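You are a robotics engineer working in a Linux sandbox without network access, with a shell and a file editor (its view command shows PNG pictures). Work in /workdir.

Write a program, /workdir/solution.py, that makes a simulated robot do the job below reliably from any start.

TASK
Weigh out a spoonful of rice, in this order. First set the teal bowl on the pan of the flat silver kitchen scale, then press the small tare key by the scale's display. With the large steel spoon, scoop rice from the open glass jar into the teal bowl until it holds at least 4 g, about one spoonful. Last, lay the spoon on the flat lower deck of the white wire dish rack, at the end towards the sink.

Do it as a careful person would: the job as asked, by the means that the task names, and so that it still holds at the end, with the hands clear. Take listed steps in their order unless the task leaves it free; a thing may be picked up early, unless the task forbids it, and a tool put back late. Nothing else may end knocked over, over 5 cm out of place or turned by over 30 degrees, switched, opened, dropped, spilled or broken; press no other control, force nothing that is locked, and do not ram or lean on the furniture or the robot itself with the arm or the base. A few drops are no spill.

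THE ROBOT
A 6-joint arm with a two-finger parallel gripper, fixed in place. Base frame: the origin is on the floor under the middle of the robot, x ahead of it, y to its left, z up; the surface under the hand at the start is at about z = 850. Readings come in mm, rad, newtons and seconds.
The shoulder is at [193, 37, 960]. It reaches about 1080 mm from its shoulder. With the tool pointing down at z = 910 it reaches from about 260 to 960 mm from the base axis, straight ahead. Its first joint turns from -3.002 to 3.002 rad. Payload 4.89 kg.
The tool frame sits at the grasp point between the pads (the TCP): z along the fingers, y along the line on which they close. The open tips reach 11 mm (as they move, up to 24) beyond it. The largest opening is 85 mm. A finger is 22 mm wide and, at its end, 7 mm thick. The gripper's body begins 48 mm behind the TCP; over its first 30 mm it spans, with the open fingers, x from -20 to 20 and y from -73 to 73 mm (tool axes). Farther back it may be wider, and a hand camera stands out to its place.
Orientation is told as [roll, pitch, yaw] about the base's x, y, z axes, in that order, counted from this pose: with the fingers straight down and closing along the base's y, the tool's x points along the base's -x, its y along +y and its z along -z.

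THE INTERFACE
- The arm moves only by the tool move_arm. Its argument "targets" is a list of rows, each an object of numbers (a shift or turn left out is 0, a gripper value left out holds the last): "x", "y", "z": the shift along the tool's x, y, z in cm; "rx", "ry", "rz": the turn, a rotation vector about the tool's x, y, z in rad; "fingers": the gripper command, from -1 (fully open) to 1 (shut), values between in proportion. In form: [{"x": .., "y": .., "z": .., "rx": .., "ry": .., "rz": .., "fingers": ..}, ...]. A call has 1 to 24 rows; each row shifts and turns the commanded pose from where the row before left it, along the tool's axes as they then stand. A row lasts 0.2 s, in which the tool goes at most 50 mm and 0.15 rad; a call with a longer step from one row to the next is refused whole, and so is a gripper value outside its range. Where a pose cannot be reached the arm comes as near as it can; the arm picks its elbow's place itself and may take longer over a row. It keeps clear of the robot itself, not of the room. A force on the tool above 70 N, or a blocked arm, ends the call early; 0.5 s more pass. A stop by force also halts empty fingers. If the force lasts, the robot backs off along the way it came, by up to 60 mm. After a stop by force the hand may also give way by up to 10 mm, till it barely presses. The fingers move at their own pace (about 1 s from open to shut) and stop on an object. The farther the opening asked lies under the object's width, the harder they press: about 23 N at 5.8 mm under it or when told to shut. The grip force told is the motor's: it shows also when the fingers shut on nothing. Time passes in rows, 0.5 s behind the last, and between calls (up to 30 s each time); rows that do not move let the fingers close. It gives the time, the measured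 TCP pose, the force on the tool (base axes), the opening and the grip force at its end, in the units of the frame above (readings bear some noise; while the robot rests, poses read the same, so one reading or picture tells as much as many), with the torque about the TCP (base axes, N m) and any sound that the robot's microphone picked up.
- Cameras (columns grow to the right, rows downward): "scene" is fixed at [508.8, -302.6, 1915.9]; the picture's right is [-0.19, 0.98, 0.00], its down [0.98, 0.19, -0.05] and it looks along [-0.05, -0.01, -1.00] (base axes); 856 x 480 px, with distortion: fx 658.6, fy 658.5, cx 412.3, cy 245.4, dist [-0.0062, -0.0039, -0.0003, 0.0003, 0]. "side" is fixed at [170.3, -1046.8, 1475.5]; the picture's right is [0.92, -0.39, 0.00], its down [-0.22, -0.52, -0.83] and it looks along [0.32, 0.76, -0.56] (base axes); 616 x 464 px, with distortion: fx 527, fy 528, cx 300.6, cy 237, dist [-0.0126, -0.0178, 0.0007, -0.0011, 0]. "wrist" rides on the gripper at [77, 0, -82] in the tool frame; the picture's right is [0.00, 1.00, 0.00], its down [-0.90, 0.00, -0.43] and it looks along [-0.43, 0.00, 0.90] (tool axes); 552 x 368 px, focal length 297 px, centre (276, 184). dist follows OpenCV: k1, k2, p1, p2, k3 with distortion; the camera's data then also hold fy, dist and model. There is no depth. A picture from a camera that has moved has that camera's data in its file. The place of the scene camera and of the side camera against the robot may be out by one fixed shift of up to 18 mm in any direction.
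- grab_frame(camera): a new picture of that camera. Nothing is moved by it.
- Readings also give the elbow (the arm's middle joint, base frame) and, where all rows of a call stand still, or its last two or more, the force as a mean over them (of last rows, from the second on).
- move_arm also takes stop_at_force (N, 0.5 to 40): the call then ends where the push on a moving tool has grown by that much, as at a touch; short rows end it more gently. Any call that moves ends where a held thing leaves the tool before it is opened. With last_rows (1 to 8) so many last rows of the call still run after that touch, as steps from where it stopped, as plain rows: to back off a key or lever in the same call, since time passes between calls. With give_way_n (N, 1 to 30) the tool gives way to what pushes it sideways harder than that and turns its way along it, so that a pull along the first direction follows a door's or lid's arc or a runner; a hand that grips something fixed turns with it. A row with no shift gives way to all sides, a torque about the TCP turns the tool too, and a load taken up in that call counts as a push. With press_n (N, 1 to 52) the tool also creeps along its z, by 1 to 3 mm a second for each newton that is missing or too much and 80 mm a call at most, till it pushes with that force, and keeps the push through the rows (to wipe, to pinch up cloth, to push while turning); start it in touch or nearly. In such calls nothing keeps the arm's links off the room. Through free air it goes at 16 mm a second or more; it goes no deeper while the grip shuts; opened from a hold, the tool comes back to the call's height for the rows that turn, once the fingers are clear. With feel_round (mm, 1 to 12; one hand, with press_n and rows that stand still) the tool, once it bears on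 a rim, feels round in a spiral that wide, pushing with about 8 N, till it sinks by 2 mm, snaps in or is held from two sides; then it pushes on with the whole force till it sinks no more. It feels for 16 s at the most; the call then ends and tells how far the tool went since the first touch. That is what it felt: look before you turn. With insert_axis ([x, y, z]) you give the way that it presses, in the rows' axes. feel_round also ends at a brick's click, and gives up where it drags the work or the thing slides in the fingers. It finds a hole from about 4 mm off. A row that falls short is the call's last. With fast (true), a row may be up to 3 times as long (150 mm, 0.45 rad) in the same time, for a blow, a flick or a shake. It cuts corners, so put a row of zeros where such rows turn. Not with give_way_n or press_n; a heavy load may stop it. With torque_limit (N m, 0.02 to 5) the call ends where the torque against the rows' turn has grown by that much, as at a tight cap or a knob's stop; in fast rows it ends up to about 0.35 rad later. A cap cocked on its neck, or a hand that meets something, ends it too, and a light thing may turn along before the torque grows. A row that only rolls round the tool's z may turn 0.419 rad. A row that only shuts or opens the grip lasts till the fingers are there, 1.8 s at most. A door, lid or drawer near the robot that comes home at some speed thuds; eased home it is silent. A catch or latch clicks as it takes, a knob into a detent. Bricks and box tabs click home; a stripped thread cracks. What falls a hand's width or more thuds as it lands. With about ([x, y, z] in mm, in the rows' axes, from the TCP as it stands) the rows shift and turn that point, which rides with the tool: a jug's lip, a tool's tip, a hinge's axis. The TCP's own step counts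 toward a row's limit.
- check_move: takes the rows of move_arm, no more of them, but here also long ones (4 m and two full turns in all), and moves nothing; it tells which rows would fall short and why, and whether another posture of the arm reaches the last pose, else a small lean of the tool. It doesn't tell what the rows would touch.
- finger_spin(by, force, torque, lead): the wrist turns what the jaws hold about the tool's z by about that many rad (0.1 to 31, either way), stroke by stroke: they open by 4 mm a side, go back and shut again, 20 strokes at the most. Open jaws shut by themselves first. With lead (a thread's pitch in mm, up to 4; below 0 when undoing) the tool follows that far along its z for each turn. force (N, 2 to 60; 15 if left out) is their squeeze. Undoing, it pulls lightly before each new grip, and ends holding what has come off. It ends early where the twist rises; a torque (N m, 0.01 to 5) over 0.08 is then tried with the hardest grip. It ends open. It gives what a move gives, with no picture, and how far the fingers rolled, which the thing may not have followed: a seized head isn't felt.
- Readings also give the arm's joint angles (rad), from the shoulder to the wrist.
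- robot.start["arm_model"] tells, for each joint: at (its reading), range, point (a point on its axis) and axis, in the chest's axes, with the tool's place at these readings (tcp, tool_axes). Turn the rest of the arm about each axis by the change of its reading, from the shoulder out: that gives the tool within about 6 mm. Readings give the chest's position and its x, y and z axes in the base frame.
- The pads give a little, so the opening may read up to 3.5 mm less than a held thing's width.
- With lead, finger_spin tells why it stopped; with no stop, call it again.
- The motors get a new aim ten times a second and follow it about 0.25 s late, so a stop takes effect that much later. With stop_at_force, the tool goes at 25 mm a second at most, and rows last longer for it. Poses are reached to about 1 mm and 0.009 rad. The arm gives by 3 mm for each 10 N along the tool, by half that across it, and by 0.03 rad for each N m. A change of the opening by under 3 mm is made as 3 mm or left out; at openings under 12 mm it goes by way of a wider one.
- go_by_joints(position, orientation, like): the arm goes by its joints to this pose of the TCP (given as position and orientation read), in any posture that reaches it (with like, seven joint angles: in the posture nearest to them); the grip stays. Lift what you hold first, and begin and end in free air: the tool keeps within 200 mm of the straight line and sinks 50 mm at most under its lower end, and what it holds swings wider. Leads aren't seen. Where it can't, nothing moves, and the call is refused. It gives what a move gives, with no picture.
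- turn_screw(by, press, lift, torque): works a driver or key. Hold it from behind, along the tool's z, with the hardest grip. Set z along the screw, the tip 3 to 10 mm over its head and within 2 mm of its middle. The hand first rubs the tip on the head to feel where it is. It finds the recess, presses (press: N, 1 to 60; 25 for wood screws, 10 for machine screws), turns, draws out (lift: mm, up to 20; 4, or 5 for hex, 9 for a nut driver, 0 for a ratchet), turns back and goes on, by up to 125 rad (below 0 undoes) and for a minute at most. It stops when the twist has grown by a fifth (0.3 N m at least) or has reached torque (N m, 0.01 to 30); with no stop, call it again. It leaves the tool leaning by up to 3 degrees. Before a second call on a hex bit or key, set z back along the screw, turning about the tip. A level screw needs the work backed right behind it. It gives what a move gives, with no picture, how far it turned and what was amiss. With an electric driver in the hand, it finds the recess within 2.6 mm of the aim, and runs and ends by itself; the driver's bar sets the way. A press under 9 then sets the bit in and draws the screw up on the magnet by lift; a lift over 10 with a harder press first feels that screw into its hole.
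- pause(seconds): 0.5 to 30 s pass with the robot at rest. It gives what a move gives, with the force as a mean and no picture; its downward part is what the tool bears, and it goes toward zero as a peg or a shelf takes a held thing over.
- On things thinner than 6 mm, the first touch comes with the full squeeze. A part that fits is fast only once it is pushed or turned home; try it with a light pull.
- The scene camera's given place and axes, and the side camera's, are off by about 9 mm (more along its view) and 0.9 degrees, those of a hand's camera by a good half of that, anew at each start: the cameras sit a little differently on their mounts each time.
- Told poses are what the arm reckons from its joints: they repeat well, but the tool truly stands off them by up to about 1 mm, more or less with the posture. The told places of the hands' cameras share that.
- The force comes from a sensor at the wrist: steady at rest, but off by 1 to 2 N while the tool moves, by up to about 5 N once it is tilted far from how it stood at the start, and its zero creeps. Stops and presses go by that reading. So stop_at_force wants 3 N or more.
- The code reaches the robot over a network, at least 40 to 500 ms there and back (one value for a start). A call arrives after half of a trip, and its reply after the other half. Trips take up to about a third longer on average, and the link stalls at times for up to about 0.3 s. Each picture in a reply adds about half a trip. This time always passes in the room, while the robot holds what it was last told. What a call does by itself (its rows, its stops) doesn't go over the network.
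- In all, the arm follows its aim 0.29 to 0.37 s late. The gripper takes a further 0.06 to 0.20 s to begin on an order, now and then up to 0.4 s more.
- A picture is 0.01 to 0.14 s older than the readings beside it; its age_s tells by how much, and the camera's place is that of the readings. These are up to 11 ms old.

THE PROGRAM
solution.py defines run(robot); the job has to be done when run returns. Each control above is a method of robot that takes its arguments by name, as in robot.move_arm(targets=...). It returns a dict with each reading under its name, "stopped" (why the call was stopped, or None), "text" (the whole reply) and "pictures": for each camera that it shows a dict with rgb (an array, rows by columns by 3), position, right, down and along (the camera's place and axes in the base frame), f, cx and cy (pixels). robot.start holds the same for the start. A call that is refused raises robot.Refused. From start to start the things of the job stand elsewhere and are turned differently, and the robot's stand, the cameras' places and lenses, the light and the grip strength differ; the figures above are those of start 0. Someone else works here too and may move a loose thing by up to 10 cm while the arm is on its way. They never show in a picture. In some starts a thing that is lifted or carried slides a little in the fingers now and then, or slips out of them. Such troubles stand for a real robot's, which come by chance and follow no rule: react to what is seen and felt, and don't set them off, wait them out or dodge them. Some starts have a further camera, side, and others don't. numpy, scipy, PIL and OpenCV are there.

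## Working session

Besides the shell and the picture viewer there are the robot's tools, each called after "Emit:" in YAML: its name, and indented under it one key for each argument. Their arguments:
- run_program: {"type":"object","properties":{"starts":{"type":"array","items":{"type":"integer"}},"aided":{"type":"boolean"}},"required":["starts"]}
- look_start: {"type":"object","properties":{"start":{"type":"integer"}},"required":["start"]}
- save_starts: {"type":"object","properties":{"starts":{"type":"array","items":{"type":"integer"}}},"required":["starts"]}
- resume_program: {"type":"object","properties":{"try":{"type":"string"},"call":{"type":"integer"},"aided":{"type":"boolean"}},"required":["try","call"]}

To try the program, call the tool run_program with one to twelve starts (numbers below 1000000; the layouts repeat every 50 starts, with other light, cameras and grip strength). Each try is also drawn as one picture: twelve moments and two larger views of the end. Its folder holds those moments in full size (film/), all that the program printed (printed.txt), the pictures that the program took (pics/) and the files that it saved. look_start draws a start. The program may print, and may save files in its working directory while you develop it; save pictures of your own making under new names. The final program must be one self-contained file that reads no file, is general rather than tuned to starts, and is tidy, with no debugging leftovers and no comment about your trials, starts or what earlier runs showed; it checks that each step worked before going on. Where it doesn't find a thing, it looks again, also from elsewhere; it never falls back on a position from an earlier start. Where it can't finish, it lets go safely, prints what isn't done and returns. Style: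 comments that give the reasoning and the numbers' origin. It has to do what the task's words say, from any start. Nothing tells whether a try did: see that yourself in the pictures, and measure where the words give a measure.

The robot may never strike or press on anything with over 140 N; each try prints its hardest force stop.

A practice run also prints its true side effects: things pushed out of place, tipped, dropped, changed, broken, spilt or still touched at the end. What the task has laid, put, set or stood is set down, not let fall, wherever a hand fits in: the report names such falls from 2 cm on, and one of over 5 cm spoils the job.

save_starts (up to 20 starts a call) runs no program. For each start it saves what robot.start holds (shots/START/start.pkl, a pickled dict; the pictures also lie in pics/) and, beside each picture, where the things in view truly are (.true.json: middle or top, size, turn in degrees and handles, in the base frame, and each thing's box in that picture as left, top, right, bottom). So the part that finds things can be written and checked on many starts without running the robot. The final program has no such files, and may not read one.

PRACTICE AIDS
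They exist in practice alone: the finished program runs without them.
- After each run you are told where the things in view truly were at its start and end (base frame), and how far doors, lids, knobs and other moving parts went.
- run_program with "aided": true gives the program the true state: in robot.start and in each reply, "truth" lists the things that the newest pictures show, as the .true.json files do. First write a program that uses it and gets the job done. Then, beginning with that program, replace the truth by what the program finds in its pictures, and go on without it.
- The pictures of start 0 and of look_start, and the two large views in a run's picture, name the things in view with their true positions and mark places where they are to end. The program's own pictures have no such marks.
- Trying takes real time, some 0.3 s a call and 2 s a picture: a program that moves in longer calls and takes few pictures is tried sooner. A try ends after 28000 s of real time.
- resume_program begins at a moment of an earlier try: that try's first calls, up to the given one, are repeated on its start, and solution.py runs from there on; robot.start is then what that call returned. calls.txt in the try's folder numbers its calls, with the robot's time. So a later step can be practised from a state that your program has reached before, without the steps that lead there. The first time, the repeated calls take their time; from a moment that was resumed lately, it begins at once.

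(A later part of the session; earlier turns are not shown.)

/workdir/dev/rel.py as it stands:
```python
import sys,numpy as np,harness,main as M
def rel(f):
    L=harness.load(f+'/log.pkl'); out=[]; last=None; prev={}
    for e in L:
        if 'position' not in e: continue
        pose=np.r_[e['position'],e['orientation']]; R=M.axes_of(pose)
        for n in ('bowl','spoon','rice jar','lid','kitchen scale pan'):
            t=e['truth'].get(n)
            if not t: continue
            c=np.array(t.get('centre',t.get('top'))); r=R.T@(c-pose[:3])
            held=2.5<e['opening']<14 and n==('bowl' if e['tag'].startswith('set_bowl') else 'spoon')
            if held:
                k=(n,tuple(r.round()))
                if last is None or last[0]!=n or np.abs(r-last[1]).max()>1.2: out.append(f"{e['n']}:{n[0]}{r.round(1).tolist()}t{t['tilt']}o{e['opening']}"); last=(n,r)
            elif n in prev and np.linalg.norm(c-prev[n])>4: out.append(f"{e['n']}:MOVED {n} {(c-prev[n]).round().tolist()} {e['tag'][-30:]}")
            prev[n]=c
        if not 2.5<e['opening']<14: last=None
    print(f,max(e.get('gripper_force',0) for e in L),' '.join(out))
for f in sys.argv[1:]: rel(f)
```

Emit:
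run_program:
  starts: [4,5,6,7,8,9]
  aided: true

```text
start 4: the program ran to its end; ended at 226 s after 113 calls; force stops 0; side effects: none; picture: runs/017_start4/film.png
truly, at the start (base frame, mm): bowl middle [591.0, -130.0, 880.0], turned -118.0 degrees; kitchen scale pan top [218.0, -536.0, 868.0], turned -140.0 degrees; kitchen scale tare button middle [109.0, -491.0, 869.0], slid to -0.0 (shut 0.0, open 2.0); spoon middle [431.0, -229.0, 853.0], turned -140.0 degrees; rice jar middle [321.0, -369.0, 924.0], turned 175.0 degrees; dish rack top [597.0, -603.0, 901.0], turned -140.0 degrees; hob power key middle [96.0, -622.0, 856.0], slid to -0.0 (shut 0.0, open 2.0); back ring key middle [54.0, -657.0, 856.0], slid to -0.0 (shut 0.0, open 2.0); kitchen scale middle [206.0, -522.0, 859.0], turned -140.0 degrees; front ring key middle [12.0, -692.0, 856.0], slid to -0.0 (shut 0.0, open 2.0); hob minus key middle [-30.0, -727.0, 856.0], slid to -0.0 (shut 0.0, open 2.0); hob plus key middle [-72.0, -763.0, 856.0], slid to -0.0 (shut 0.0, open 2.0)
truly, at the end (base frame, mm): bowl middle [219.0, -536.0, 898.0], turned -123.0 degrees; kitchen scale pan top [218.0, -536.0, 868.0], turned -140.0 degrees; kitchen scale tare button middle [109.0, -491.0, 869.0], slid to -0.0 (shut 0.0, open 2.0); spoon middle [590.0, -588.0, 905.0], turned -104.0 degrees; rice jar middle [321.0, -369.0, 924.0], turned 175.0 degrees; dish rack top [597.0, -603.0, 901.0], turned -140.0 degrees; lid middle [514.0, -408.0, 858.0], turned 130.0 degrees; dish rack middle [540.0, -690.0, 988.0], turned -140.0 degrees; cutlery cup middle [680.0, -684.0, 948.0], turned -140.0 degrees; drip tray middle [540.0, -690.0, 869.0], turned -140.0 degrees; kitchen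 scale middle [206.0, -522.0, 859.0], turned -140.0 degrees
truly, parts that move: kitchen scale tare button slides from 0 (shut) to 2 (open) mm: -0 at the start, -0 to 1.4 on the way, -0 at the end; hob power key slides from 0 (shut) to 2 (open) mm: -0 at the start, -0 to -0 on the way, -0 at the end; back ring key slides from 0 (shut) to 2 (open) mm: -0 at the start, -0 to -0 on the way, -0 at the end; front ring key slides from 0 (shut) to 2 (open) mm: -0 at the start, -0 to -0 on the way, -0 at the end; hob minus key slides from 0 (shut) to 2 (open) mm: -0 at the start, -0 to -0 on the way, -0 at the end; hob plus key slides from 0 (shut) to 2 (open) mm: -0 at the start, -0 to -0 on the way, -0 at the end; tap spout turns from -28 (shut) to 28 (open) degrees: 0 at the start, 0 to 0 on the way, 0 at the end; kitchen tap turns from 0 (shut) to 28 (open) degrees: -0 at the start, -0 to -0 on the way, -0 at the end
rack room 20
Done.
calls 114 pics 37 t None real 503

start 5: the program ran to its end; ended at 145 s after 77 calls; force stops 0; side effects: rice jar was pushed out of place; spoon is still touched; spoon doesn't lie flat; picture: runs/017_start5/film.png
truly, at the start (base frame, mm): bowl middle [704.0, -119.0, 880.0], turned -123.0 degrees; kitchen scale pan top [264.0, -576.0, 868.0], turned -140.0 degrees; kitchen scale tare button middle [155.0, -532.0, 869.0], slid to -0.0 (shut 0.0, open 2.0); spoon middle [477.0, -270.0, 853.0], turned -140.0 degrees; rice jar middle [440.0, -485.0, 924.0], turned -162.0 degrees; dish rack top [643.0, -643.0, 901.0], turned -140.0 degrees; lid middle [560.0, -448.0, 858.0], turned 130.0 degrees
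truly, at the end (base frame, mm): bowl middle [253.0, -581.0, 898.0], turned -128.0 degrees; kitchen scale pan top [257.0, -580.0, 868.0], turned -143.0 degrees; kitchen scale tare button middle [151.0, -530.0, 869.0], slid to -0.0 (shut 0.0, open 2.0); spoon middle [359.0, -501.0, 1032.0], turned -136.0 degrees; rice jar middle [352.0, -528.0, 932.0], turned -164.0 degrees; dish rack top [643.0, -643.0, 901.0], turned -140.0 degrees; lid middle [560.0, -448.0, 858.0], turned 130.0 degrees; kitchen scale middle [246.0, -566.0, 859.0], turned -143.0 degrees; dish rack middle [586.0, -730.0, 988.0], turned -140.0 degrees; hob power key middle [143.0, -662.0, 856.0], slid to -0.0 (shut 0.0, open 2.0); drip tray middle [586.0, -730.0, 869.0], turned -140.0 degrees; back ring key middle [100.0, -697.0, 856.0], slid to -0.0 (shut 0.0, open 2.0); cutlery cup middle [726.0, -724.0, 948.0], turned -140.0 degrees
truly, parts that move: kitchen scale tare button slides from 0 (shut) to 2 (open) mm: -0 at the start, -0 to 1 on the way, -0 at the end; hob power key slides from 0 (shut) to 2 (open) mm: -0 at the start, -0 to -0 on the way, -0 at the end; back ring key slides from 0 (shut) to 2 (open) mm: -0 at the start, -0 to -0 on the way, -0 at the end; front ring key slides from 0 (shut) to 2 (open) mm: -0 at the start, -0 to -0 on the way, -0 at the end; hob minus key slides from 0 (shut) to 2 (open) mm: -0 at the start, -0 to -0 on the way, -0 at the end; tap spout turns from -28 (shut) to 28 (open) degrees: 0 at the start, 0 to 0 on the way, 0 at the end
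Not done: scooping the rice, laying the spoon in the rack (the arm was stopped on its way: None).
calls 78 pics 27 t 145.0 real 372

start 6: the program ran to its end; ended at 145 s after 78 calls; force stops 0; side effects: rice jar was pushed out of place; spoon is still touched; spoon doesn't lie flat; picture: runs/017_start6/film.png
truly, at the start (base frame, mm): bowl middle [643.0, -82.0, 880.0], turned 7.0 degrees; kitchen scale pan top [346.0, -569.0, 868.0], turned -129.0 degrees; kitchen scale tare button middle [230.0, -547.0, 869.0], slid to -0.0 (shut 0.0, open 2.0); spoon middle [465.0, -272.0, 853.0], turned 61.0 degrees; rice jar middle [503.0, -473.0, 924.0], turned -16.0 degrees; dish rack top [731.0, -559.0, 901.0], turned -129.0 degrees; lid middle [611.0, -384.0, 858.0], turned 141.0 degrees
truly, at the end (base frame, mm): bowl middle [334.0, -577.0, 898.0], turned 12.0 degrees; kitchen scale pan top [339.0, -574.0, 868.0], turned -132.0 degrees; kitchen scale tare button middle [225.0, -546.0, 869.0], slid to -0.0 (shut 0.0, open 2.0); spoon middle [422.0, -479.0, 1031.0], turned -126.0 degrees; rice jar middle [429.0, -513.0, 933.0], turned -33.0 degrees; dish rack top [731.0, -559.0, 901.0], turned -129.0 degrees; lid middle [611.0, -384.0, 858.0], turned 141.0 degrees; kitchen scale middle [326.0, -562.0, 859.0], turned -132.0 degrees; dish rack middle [692.0, -656.0, 988.0], turned -129.0 degrees; hob power key middle [244.0, -677.0, 856.0], slid to -0.0 (shut 0.0, open 2.0); drip tray middle [692.0, -656.0, 869.0], turned -129.0 degrees; back ring key middle [210.0, -720.0, 856.0], slid to -0.0 (shut 0.0, open 2.0); cutlery cup middle [828.0, -622.0, 948.0], turned -129.0 degrees
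truly, parts that move: kitchen scale tare button slides from 0 (shut) to 2 (open) mm: -0 at the start, -0 to 1.3 on the way, -0 at the end; hob power key slides from 0 (shut) to 2 (open) mm: -0 at the start, -0 to -0 on the way, -0 at the end; back ring key slides from 0 (shut) to 2 (open) mm: -0 at the start, -0 to -0 on the way, -0 at the end; front ring key slides from 0 (shut) to 2 (open) mm: -0 at the start, -0 to -0 on the way, -0 at the end; hob minus key slides from 0 (shut) to 2 (open) mm: -0 at the start, -0 to -0 on the way, -0 at the end; tap spout turns from -28 (shut) to 28 (open) degrees: 0 at the start, 0 to 0 on the way, 0 at the end; hob plus key slides from 0 (shut) to 2 (open) mm: -0 at the start, -0 to -0 on the way, -0 at the end; right sink cupboard door turns from 0 (shut) to 100 (open) degrees: 0 at the start, 0 to 0 on the way, 0 at the end
Not done: scooping the rice, laying the spoon in the rack (the arm was stopped on its way: None).
calls 79 pics 27 t 144.6 real 392

start 7: the program ran to its end; ended at 237 s after 131 calls; force stops 1, the hardest at 70 N; side effects: none; picture: runs/017_start7/film.png
truly, at the start (base frame, mm): bowl middle [690.0, -95.0, 880.0], turned 149.0 degrees; kitchen scale pan top [296.0, -519.0, 868.0], turned -134.0 degrees; kitchen scale tare button middle [183.0, -487.0, 869.0], slid to -0.0 (shut 0.0, open 2.0); spoon middle [421.0, -248.0, 853.0], turned 65.0 degrees; rice jar middle [451.0, -445.0, 924.0], turned 14.0 degrees; dish rack top [681.0, -545.0, 901.0], turned -134.0 degrees; kitchen scale middle [283.0, -507.0, 859.0], turned -134.0 degrees; hob power key middle [185.0, -618.0, 856.0], slid to -0.0 (shut 0.0, open 2.0); back ring key middle [147.0, -657.0, 856.0],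 slid to -0.0 (shut 0.0, open 2.0); front ring key middle [109.0, -697.0, 856.0], slid to -0.0 (shut 0.0, open 2.0)
truly, at the end (base frame, mm): bowl middle [296.0, -518.0, 898.0], turned 152.0 degrees; kitchen scale pan top [296.0, -519.0, 868.0], turned -134.0 degrees; kitchen scale tare button middle [183.0, -487.0, 869.0], slid to -0.0 (shut 0.0, open 2.0); spoon middle [673.0, -530.0, 905.0], turned -98.0 degrees; rice jar middle [451.0, -445.0, 924.0], turned 14.0 degrees; dish rack top [681.0, -546.0, 901.0], turned -134.0 degrees; lid middle [577.0, -359.0, 858.0], turned 136.0 degrees; dish rack middle [634.0, -640.0, 988.0], turned -134.0 degrees; cutlery cup middle [773.0, -617.0, 948.0], turned -134.0 degrees; drip tray middle [634.0, -640.0, 869.0], turned -133.0 degrees; kitchen scale middle [283.0, -507.0, 859.0], turned -134.0 degrees
truly, parts that move: kitchen scale tare button slides from 0 (shut) to 2 (open) mm: -0 at the start, -0 to 1.6 on the way, -0 at the end; hob power key slides from 0 (shut) to 2 (open) mm: -0 at the start, -0 to -0 on the way, -0 at the end; back ring key slides from 0 (shut) to 2 (open) mm: -0 at the start, -0 to -0 on the way, -0 at the end; front ring key slides from 0 (shut) to 2 (open) mm: -0 at the start, -0 to -0 on the way, -0 at the end; hob minus key slides from 0 (shut) to 2 (open) mm: -0 at the start, -0 to -0 on the way, -0 at the end; tap spout turns from -28 (shut) to 28 (open) degrees: 0 at the start, 0 to 0 on the way, 0 at the end; kitchen tap turns from 0 (shut) to 28 (open) degrees: -0 at the start, -0 to -0 on the way, -0 at the end; hob plus key slides from 0 (shut) to 2 (open) mm: -0 at the start, -0 to -0 on the way, -0 at the end
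rack room 19
Done.
calls 132 pics 41 t None real 531

start 8: the program ran to its end; ended at 214 s after 111 calls; force stops 0; side effects: none; picture: runs/017_start8/film.png
truly, at the start (base frame, mm): bowl middle [610.0, -155.0, 880.0], turned -178.0 degrees; kitchen scale pan top [170.0, -564.0, 868.0], turned -138.0 degrees; kitchen scale tare button middle [59.0, -524.0, 869.0], slid to -0.0 (shut 0.0, open 2.0); spoon middle [385.0, -279.0, 853.0], turned -133.0 degrees; rice jar middle [289.0, -434.0, 924.0], turned -80.0 degrees; dish rack top [551.0, -618.0, 901.0], turned -138.0 degrees; lid middle [462.0, -425.0, 858.0], turned 132.0 degrees
truly, at the end (base frame, mm): bowl middle [169.0, -564.0, 898.0], turned -177.0 degrees; kitchen scale pan top [170.0, -564.0, 868.0], turned -138.0 degrees; kitchen scale tare button middle [59.0, -524.0, 869.0], slid to -0.0 (shut 0.0, open 2.0); spoon middle [544.0, -604.0, 905.0], turned -102.0 degrees; rice jar middle [289.0, -434.0, 924.0], turned -80.0 degrees; dish rack top [551.0, -618.0, 901.0], turned -138.0 degrees; lid middle [462.0, -425.0, 858.0], turned 132.0 degrees; dish rack middle [497.0, -707.0, 988.0], turned -138.0 degrees; cutlery cup middle [637.0, -695.0, 948.0], turned -138.0 degrees; drip tray middle [497.0, -707.0, 869.0], turned -138.0 degrees; kitchen scale middle [157.0, -551.0, 859.0], turned -138.0 degrees
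truly, parts that move: kitchen scale tare button slides from 0 (shut) to 2 (open) mm: -0 at the start, -0 to 2 on the way, -0 at the end; hob power key slides from 0 (shut) to 2 (open) mm: -0 at the start, -0 to -0 on the way, -0 at the end; back ring key slides from 0 (shut) to 2 (open) mm: -0 at the start, -0 to -0 on the way, -0 at the end; front ring key slides from 0 (shut) to 2 (open) mm: -0 at the start, -0 to -0 on the way, -0 at the end; hob minus key slides from 0 (shut) to 2 (open) mm: -0 at the start, -0 to -0 on the way, -0 at the end; tap spout turns from -28 (shut) to 28 (open) degrees: 0 at the start, 0 to 0 on the way, 0 at the end; kitchen tap turns from 0 (shut) to 28 (open) degrees: -0 at the start, -0 to -0 on the way, -0 at the end; hob plus key slides from 0 (shut) to 2 (open) mm: -0 at the start, -0 to -0 on the way, -0 at the end
rack room 20
Done.
calls 112 pics 36 t None real 479

start 9: the program ran to its end; ended at 229 s after 111 calls; force stops 0; side effects: none; picture: runs/017_start9/film.png
truly, at the start (base frame, mm): bowl middle [617.0, -239.0, 880.0], turned -37.0 degrees; kitchen scale pan top [217.0, -619.0, 868.0], turned -138.0 degrees; kitchen scale tare button middle [107.0, -578.0, 869.0], slid to -0.0 (shut 0.0, open 2.0); spoon middle [458.0, -343.0, 853.0], turned -162.0 degrees; rice jar middle [375.0, -554.0, 924.0], turned 94.0 degrees; dish rack top [598.0, -675.0, 901.0], turned -138.0 degrees; lid middle [510.0, -482.0, 858.0], turned 132.0 degrees
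truly, at the end (base frame, mm): bowl middle [218.0, -620.0, 898.0], turned -37.0 degrees; kitchen scale pan top [217.0, -619.0, 868.0], turned -138.0 degrees; kitchen scale tare button middle [107.0, -578.0, 869.0], slid to -0.0 (shut 0.0, open 2.0); spoon middle [590.0, -661.0, 905.0], turned -103.0 degrees; rice jar middle [375.0, -554.0, 924.0], turned 94.0 degrees; dish rack top [598.0, -675.0, 901.0], turned -138.0 degrees; lid middle [510.0, -482.0, 858.0], turned 132.0 degrees; dish rack middle [544.0, -764.0, 988.0], turned -138.0 degrees; cutlery cup middle [684.0, -753.0, 948.0], turned -138.0 degrees; drip tray middle [544.0, -764.0, 869.0], turned -138.0 degrees; kitchen scale middle [205.0, -606.0, 859.0], turned -138.0 degrees
truly, parts that move: kitchen scale tare button slides from 0 (shut) to 2 (open) mm: -0 at the start, -0 to 1.6 on the way, -0 at the end; hob power key slides from 0 (shut) to 2 (open) mm: -0 at the start, -0 to -0 on the way, -0 at the end; back ring key slides from 0 (shut) to 2 (open) mm: -0 at the start, -0 to -0 on the way, -0 at the end; front ring key slides from 0 (shut) to 2 (open) mm: -0 at the start, -0 to -0 on the way, -0 at the end; hob minus key slides from 0 (shut) to 2 (open) mm: -0 at the start, -0 to -0 on the way, -0 at the end; tap spout turns from -28 (shut) to 28 (open) degrees: 0 at the start, 0 to 0 on the way, 0 at the end; kitchen tap turns from 0 (shut) to 28 (open) degrees: -0 at the start, -0 to -0 on the way, -0 at the end
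rack room 20
Done.
calls 112 pics 36 t None real 491
```

```bash
cd /workdir/dev && python3 rel.py ../runs/017*
```

```text
../runs/017_start4 44.4 18:MOVED bowl [-19.0, -55.0, 0.0] take_bowl/close_in/travel/move 20:MOVED bowl [-7.0, -20.0, 0.0] take_bowl/close_in/travel/move 25:b[-0.3, 54.0, 41.0]t0o6.1 31:b[-1.5, 53.9, 42.1]t2o4.8 56:s[27.6, 0.1, 75.9]t0o12.2 59:s[25.0, -0.7, 77.3]t73o12.2 61:s[20.5, -0.3, 80.0]t17o12.2 65:s[17.6, 0.1, 82.3]t82o12.2 70:s[12.6, 0.3, 85.1]t85o12.2 82:s[11.7, 0.0, 89.3]t53o12.2 86:s[13.6, 0.3, 88.2]t15o12.2 88:s[27.0, 0.8, 81.9]t3o12.2 89:s[30.1, 0.1, 79.8]t0o12.2 102:s[34.3, 0.4, 26.1]t0o12.2 105:s[33.7, 0.8, 27.9]t11o12.2 108:s[34.1, 0.2, 26.0]t11o12.2
../runs/017_start5 35.5 23:b[-2.0, 53.6, 40.5]t0o4.8 26:b[-0.9, 53.5, 44.7]t2o4.0 54:s[28.1, 0.5, 75.8]t0o12.0 57:s[24.8, 0.5, 76.9]t73o12.0 63:s[20.4, -0.0, 79.5]t78o12.0 69:s[16.1, -0.9, 82.2]t22o12.0 73:s[12.7, -0.1, 86.4]t51o12.0 76:s[9.3, -0.4, 87.9]t29o12.0 77:MOVED bowl [-12.0, -6.0, 0.0] fill_bowl/rehearse/travel/move 77:s[-4.8, -0.3, 59.9]t45o12.4 77:MOVED rice jar [-88.0, -43.0, 8.0] fill_bowl/rehearse/travel/move 77:MOVED kitchen scale pan [-7.0, -4.0, 0.0] fill_bowl/rehearse/travel/move
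../runs/017_start6 28.5 23:b[-0.0, 53.2, 40.1]t0o5.6 26:b[0.6, 53.0, 42.3]t3o4.0 54:s[27.9, 0.0, 75.5]t0o12.0 57:s[23.4, -1.0, 80.1]t59o12.0 58:s[23.4, 0.2, 79.6]t76o12.0 64:s[16.5, -0.2, 83.4]t87o12.0 70:s[16.6, 0.1, 84.6]t23o12.0 73:s[15.8, -0.0, 83.1]t103o12.0 74:s[11.9, 0.4, 86.2]t53o12.0 77:s[11.6, -0.3, 87.5]t27o12.0 78:MOVED bowl [-13.0, -7.0, 0.0] fill_bowl/rehearse/travel/move 78:s[-2.7, -0.1, 59.4]t49o12.8 78:MOVED rice jar [-74.0, -40.0, 9.0] fill_bowl/rehearse/travel/move 78:MOVED kitchen scale pan [-7.0, -5.0, 0.0] fill_bowl/rehearse/travel/move
../runs/017_start7 44.5 23:b[-0.5, 53.4, 40.3]t0o6.2 26:b[1.1, 53.1, 42.9]t1o5.9 54:s[4.5, -0.8, 26.1]t0o12.1 58:s[4.0, -0.4, 27.4]t5o12.1 61:s[5.6, 0.2, 26.6]t0o12.1 74:s[27.6, -0.7, 74.7]t0o12.1 83:s[27.7, 0.9, 74.5]t72o12.1 88:s[18.7, 0.6, 80.5]t79o12.1 89:s[15.7, -0.4, 82.5]t22o12.1 92:s[15.3, 0.9, 82.6]t103o12.1 98:s[9.6, 0.6, 84.5]t89o12.1 102:s[7.2, -0.5, 85.1]t49o12.1 104:s[11.3, 0.1, 84.3]t16o12.1 106:s[24.8, -0.5, 78.0]t4o12.1 107:s[28.3, -0.8, 76.1]t0o12.1 120:s[33.6, -0.2, 25.8]t0o12.1 125:s[32.4, 1.0, 28.9]t12o12.1 126:s[32.7, 0.6, 25.3]t10o12.1
../runs/017_start8 34.4 23:b[2.5, 53.1, 40.1]t0o4.4 54:s[27.3, 0.2, 75.8]t0o12.0 100:s[35.5, -0.1, 26.2]t0o12.0
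../runs/017_start9 24.6 23:b[-0.9, 54.0, 40.3]t0o6.3 54:s[27.8, 0.6, 75.0]t0o11.9 100:s[34.6, -0.6, 25.7]t0o11.9
```

```bash
cd /workdir; ls; ls dev dev/src runs; wc -l dev/src/*; cat solution.py; cat dev/src/a_head.py
```

```text
dev
pics
runs
shots
solution.py
start0
dev:
X.pkl
__pycache__
calib.py
cam.py
exp_scoop.py
geo.py
harness.py
kf.py
layouts.py
lib0.py
ll.py
m1.png
m2.png
m3.png
main.py
mont.py
o1.txt
o2.txt
orth.py
ovl.py
pm.py
rackopt.py
rackopt2.py
rackopt3.py
rackopt4.py
rel.py
rk.py
sc.py
show.py
sol_aided.py
src

dev/src:
a_head.py
b_arm.py
c_stub.py
d_job.py

runs:
002_start0
003_start0
004_start0
005_start0
006_start0
007_start0
008_start0
009_start0
010_start0
011_start0
011_start1
011_start2
011_start3
012_start0
012_start1
013_start0
013_start1
014_start2
014_start3
014_start4
014_start5
015_start4
016_start0
017_start4
017_start5
017_start6
017_start7
017_start8
017_start9
  112 dev/src/a_head.py
   89 dev/src/b_arm.py
   22 dev/src/c_stub.py
  403 dev/src/d_job.py
  626 total
import sys
sys.path.insert(0,'/workdir/dev')
import main,harness
from main import *
def rehearse(self):
    arm=self.arm; h=self.rack[2]-np.pi/2
    for k in range(3):
        for way,c,st in (([(5,190,70)],self.jar,30),([(27,190,10)],self.jar,8),([(10,190,0)],self.bowl,15),([(0,170,90)],self.bowl,8)):
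            if not self.travel(self.lip_poses(c,h,way)[0],step=st): return
            if k==0: self.eye.look()
        self.travel(viewing(at(self.scale,-40,0,PAN_HEIGHT),330,h+np.pi,0.35)); self.eye.look()
    self.travel(self.spoon_pose(LIP,at(self.rack,-360,30,100),h,0.5)); self.eye.look()
main.Job.rehearse=rehearse
def run(robot): harness.go(robot,main.run)
"""Weigh out a spoonful of rice: bowl on the scale, tare, scoop, spoon into the dish rack.

Everything is found with the wrist camera, whose true seat is worked out first from a few
overlapping pictures. Lengths are in mm and angles in rad. A pose is the six numbers of the
robot's readings: x, y, z, roll, pitch, yaw.
"""
import itertools

import cv2
import numpy as np
from scipy.optimize import least_squares
from scipy.spatial.transform import Rotation

UP = np.array([0.0, 0.0, 1.0])
COUNTER = 850.0                         # height of the worktop, from the robot's description

# The hand. The camera's seat is from the description; the rest was felt or taken from pictures.
FINGERS_DOWN = np.diag([-1.0, 1.0, -1.0])           # the tool's axes at roll = pitch = yaw = 0
CAMERA_AT = np.array([77.0, 0.0, -82.0])
CAMERA_ALONG = np.array([-0.43, 0.0, 0.9028])
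TIP = 24.2                              # reach of the nearly shut finger tips beyond the TCP
HEEL = np.array([-11.0, 0.0, TIP])      # the tips' corner that is lowest when the hand leans back

# Sizes of the things, measured in pictures. Places on the scale count from the middle of its
# pan and places on the rack from the middle of the lower deck's end by the sink; in both, x runs
# towards the wall and y along the worktop towards the sink.
PAN_HEIGHT = 18.0
KEY_AT, KEY_HEIGHT = (-104.0, -55.0), 21.0
DISPLAY_AT = (-104.0, 0.0)
BOWL_RADIUS, BOWL_HEIGHT = 67.5, 59.0
JAR_RADIUS, JAR_HEIGHT = 45.0, 148.0
SPOON_HALF = 94.5                       # the spoon's own frame: x from its middle to its lip, z up
LIP = np.array([SPOON_HALF, 0.0, 6.0])
DECK_HEIGHT = 51.0
RACK_FROM_SCALE = (295.0, 248.0)        # only where to look for the rack first
COUNTER_EDGE = -450.0                   # the worktop's front edge, in the rack's frame

# What the arm has to keep clear of, in the rack's frame: x, y and z ranges (z over the worktop).
FURNITURE = np.array([
    [(-152, -135), (-322, 118), (0, 154)],          # the rack's front side
    [(-152, 205), (106, 118), (0, 154)],            # its side towards the sink
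    [(-144, 205), (-322, -99), (0, 277)],           # its upper tier
    [(66, 205), (-70, 92), (0, 147)],               # its cutlery cups
    [(-110, 260), (230, 502), (0, 260)],            # tap and bottle
    [(-145, 300), (-1500, 502), (620, 1500)],       # wall cupboards with their handles
    [(-700, 300), (500, 600), (-850, 1500)],        # the wall at the worktop's end
], float)

GRAMS_WANTED = 5                        # the display rounds, so 4 might be only 3.5 g


class Stuck(Exception):
    """A step can't be done."""


# ---------------------------------------------------------------- geometry

def turned(roll=0.0, pitch=0.0, yaw=0.0):
    return Rotation.from_euler('xyz', [roll, pitch, yaw]).as_matrix()


def towards(heading):
    return np.array([np.cos(heading), np.sin(heading), 0.0])


def wrapped(angle):
    return (angle + np.pi) % (2 * np.pi) - np.pi


def flat_distance(a, b):
    return float(np.hypot(a[0] - b[0], a[1] - b[1]))


def at(place, x=0.0, y=0.0, height=0.0):
    """The point that lies at x, y in the frame of a place (x, y, heading), over the worktop."""
    return np.array([place[0], place[1], COUNTER + height]) + turned(yaw=place[2]) @ [x, y, 0.0]


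def within(place, points):
    """The reverse of at()."""
    return (np.asarray(points) - at(place)) @ turned(yaw=place[2])


def axes_of(pose):
    return turned(*pose[3:]) @ FINGERS_DOWN


def pose_with(axes, tool_point, world_point):
    """The pose with these tool axes that brings a point riding with the tool to a given place."""
    angles = Rotation.from_matrix(axes @ FINGERS_DOWN).as_euler('xyz')
    return np.r_[world_point - axes @ tool_point, angles]


def raised(pose, by):
    return np.r_[pose[:3] + by * UP, pose[3:]]


def backed(pose, by):
    return np.r_[pose[:3] - by * axes_of(pose)[:, 2], pose[3:]]


def viewing(target, distance, yaw, pitch=0.35):
    """The pose that puts the target in the middle of the picture; pitch 0.44 looks straight down."""
    return pose_with(turned(0, pitch, yaw) @ FINGERS_DOWN, CAMERA_AT + distance * CAMERA_ALONG, target)


def between(a, b, step, turn):
    """Evenly spaced poses after a, up to b."""
    angle = np.linalg.norm(b[3:] - a[3:])
    count = max(1, int(np.ceil(max(np.linalg.norm(b[:3] - a[:3]) / step, angle / turn))))
    return [a + (b - a) * (i + 1) / count for i in range(count)]
```

```bash
cd /workdir/dev; cat src/b_arm.py; cat src/c_stub.py
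```

```text
# ---------------------------------------------------------------- the arm

class Arm:
    """Moves the hand through poses, and knows where its links stand for a pose."""

    def __init__(self, robot):
        self.robot = robot
        self.shoulder = np.add(robot.start['chest position'], robot.start['arm_model']['point'][0])
        self.note(robot.start)

    def note(self, reply):
        self.reply = reply
        self.opening = reply['opening']
        self.pose = self.unwound(np.r_[reply['position'], reply['orientation']])
        return reply

    def posture(self, pose):
        """The links' places and the angles that have limits. Lengths are those of arm_model."""
        axes = axes_of(pose)
        wrist = pose[:3] - 242 * axes[:, 2]
        span = wrist - self.shoulder
        bearing = np.arctan2(span[1], span[0]) - np.arcsin(min(1, 134 / np.hypot(*span[:2])))
        ahead, left = towards(bearing), towards(bearing + np.pi / 2)
        link = np.cross(axes[:, 2], left)
        link /= max(np.linalg.norm(link), 1e-6)
        knuckle = wrist - 100 * link
        forearm_end = knuckle - 127 * left
        out, high = (forearm_end - self.shoulder) @ ahead, forearm_end[2] - self.shoulder[2]
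        reach = np.hypot(out, high)
        rise = np.arctan2(high, out) + np.arccos(
            np.clip((425 ** 2 + reach ** 2 - 392 ** 2) / (2 * 425 * reach), -1, 1))
        elbow = self.shoulder + 425 * (np.cos(rise) * ahead + np.sin(rise) * UP) + 7 * left
        twist = np.arctan2(axes[:, 0] @ np.cross(link, axes[:, 2]), -axes[:, 0] @ link)
        # Neither stretched nor folded, the last joint off its stop (3.05) and the wrist not in line.
        easy = 260 < reach < 790 and out > 60 and abs(twist) < 3.0 and abs(axes[:, 2] @ left) < 0.93
        links = [(wrist, knuckle, 42), (knuckle + 20 * left, forearm_end - 22 * left, 43),
                 (forearm_end, elbow, 42)]
        return bearing - twist, easy, links

    def unwound(self, pose):
        """The same pose with the yaw that the last joint reaches without passing its stop."""
        yaw = self.posture(pose)[0]
        return np.r_[pose[:5], yaw + wrapped(pose[5] - yaw)]

    def balls(self, pose, opening):
        """Balls (x, y, z, radius) that cover the hand and arm, the 8 of the fingers first."""
        axes = axes_of(pose)
        half = opening / 2
        rods = [((0, s * (half + 3), 13), (0, s * (half + 8), -20), 11) for s in (-1, 1)]
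        rods += [((0, s * (half + 14), -28), (0, s * (46 + half / 3), -68), 19) for s in (-1, 1)]
        rods += [((0, -22, -85), (0, 22, -85), 24), ((0, 0, -125), (0, 0, -175), 41),       # body
                 ((0, 0, -200), (0, 0, -265), 41), ((81, 0, -100), (81, 0, -100), 22),      # camera
                 ((70, 0, -108), (40, 0, -125), 8)]
        rods += [((-47, -14, z), (-47, 14, z), 12) for z in (-96, -116)]                    # box
        rods = [(pose[:3] + axes @ a, pose[:3] + axes @ b, r) for a, b, r in rods]
        rods += self.posture(pose)[2]
        counts = [4] * (len(rods) - 2) + [7, 14]
        return np.vstack([np.linspace(np.r_[a, r], np.r_[b, r], n) for (a, b, r), n in zip(rods, counts)])

    def move(self, *poses, step=45.0, turn=0.13, **options):
        """Go through the poses, by at most step and turn a row. False if the move was stopped."""
        way = [self.pose]
        for pose in poses:
            way += between(way[-1], self.unwound(pose), step, turn)
        rows = []
        for a, b in zip(way, way[1:]):
            axes = axes_of(a)
            shift = axes.T @ (b[:3] - a[:3]) / 10
            spin = Rotation.from_matrix(axes.T @ axes_of(b)).as_rotvec()
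            rows.append(dict(zip(('x', 'y', 'z', 'rx', 'ry', 'rz'), map(float, np.r_[shift, spin]))))
        for first in range(0, len(rows), 24):
            if self.note(self.robot.move_arm(targets=rows[first:first + 24], **options))['stopped']:
                return False
        return True

    def touch(self, pose, force=4.0, step=2.0):
        """Creep towards the pose. True if something was touched on the way."""
        return not self.move(pose, step=step, stop_at_force=force)

    def open_to(self, width):
        self.note(self.robot.move_arm(targets=[{'fingers': 1 - 2 * width / 85}]))

    def shut(self):
        self.open_to(0)

    def wait(self, seconds):
        self.note(self.robot.pause(seconds=seconds))


class Eye:
    """Truth stub."""
    def __init__(s, robot, arm): s.robot, s.arm = robot, arm
    def look(s):
        s.last = s.robot.grab_frame(camera='wrist'); return s.last
    def T(s, n): return s.robot.truth.get(n)
    def calibrate(s, views): pass
    def find_scale(s, view, near=None):
        t = s.T('kitchen scale pan'); return None if t is None else np.r_[t['top'][:2], np.radians(t['yaw'] + 90)]
    def find_rack(s, views, near):
        t = s.T('dish rack'); return None if t is None else np.r_[t['top'][:2], np.radians(t['yaw'] + 90)]
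    def find_jar(s, view, near=None, keep=False):
        t = s.T('rice jar'); return None if t is None else np.array(t['centre'][:2])
    def find_bowl(s, view, near=None):
        t = s.T('bowl'); return None if t is None else np.array(t['centre'][:2])
    def find_spoon(s, view, near=None):
        t = s.T('spoon'); return None if t is None else np.r_[t['centre'][:2], np.radians(t['yaw'])]
    def find_in_hand(s, view, held, seat): return seat
    def read_display(s, view, scale):
        return 0 if s.robot.clicked else 260
```

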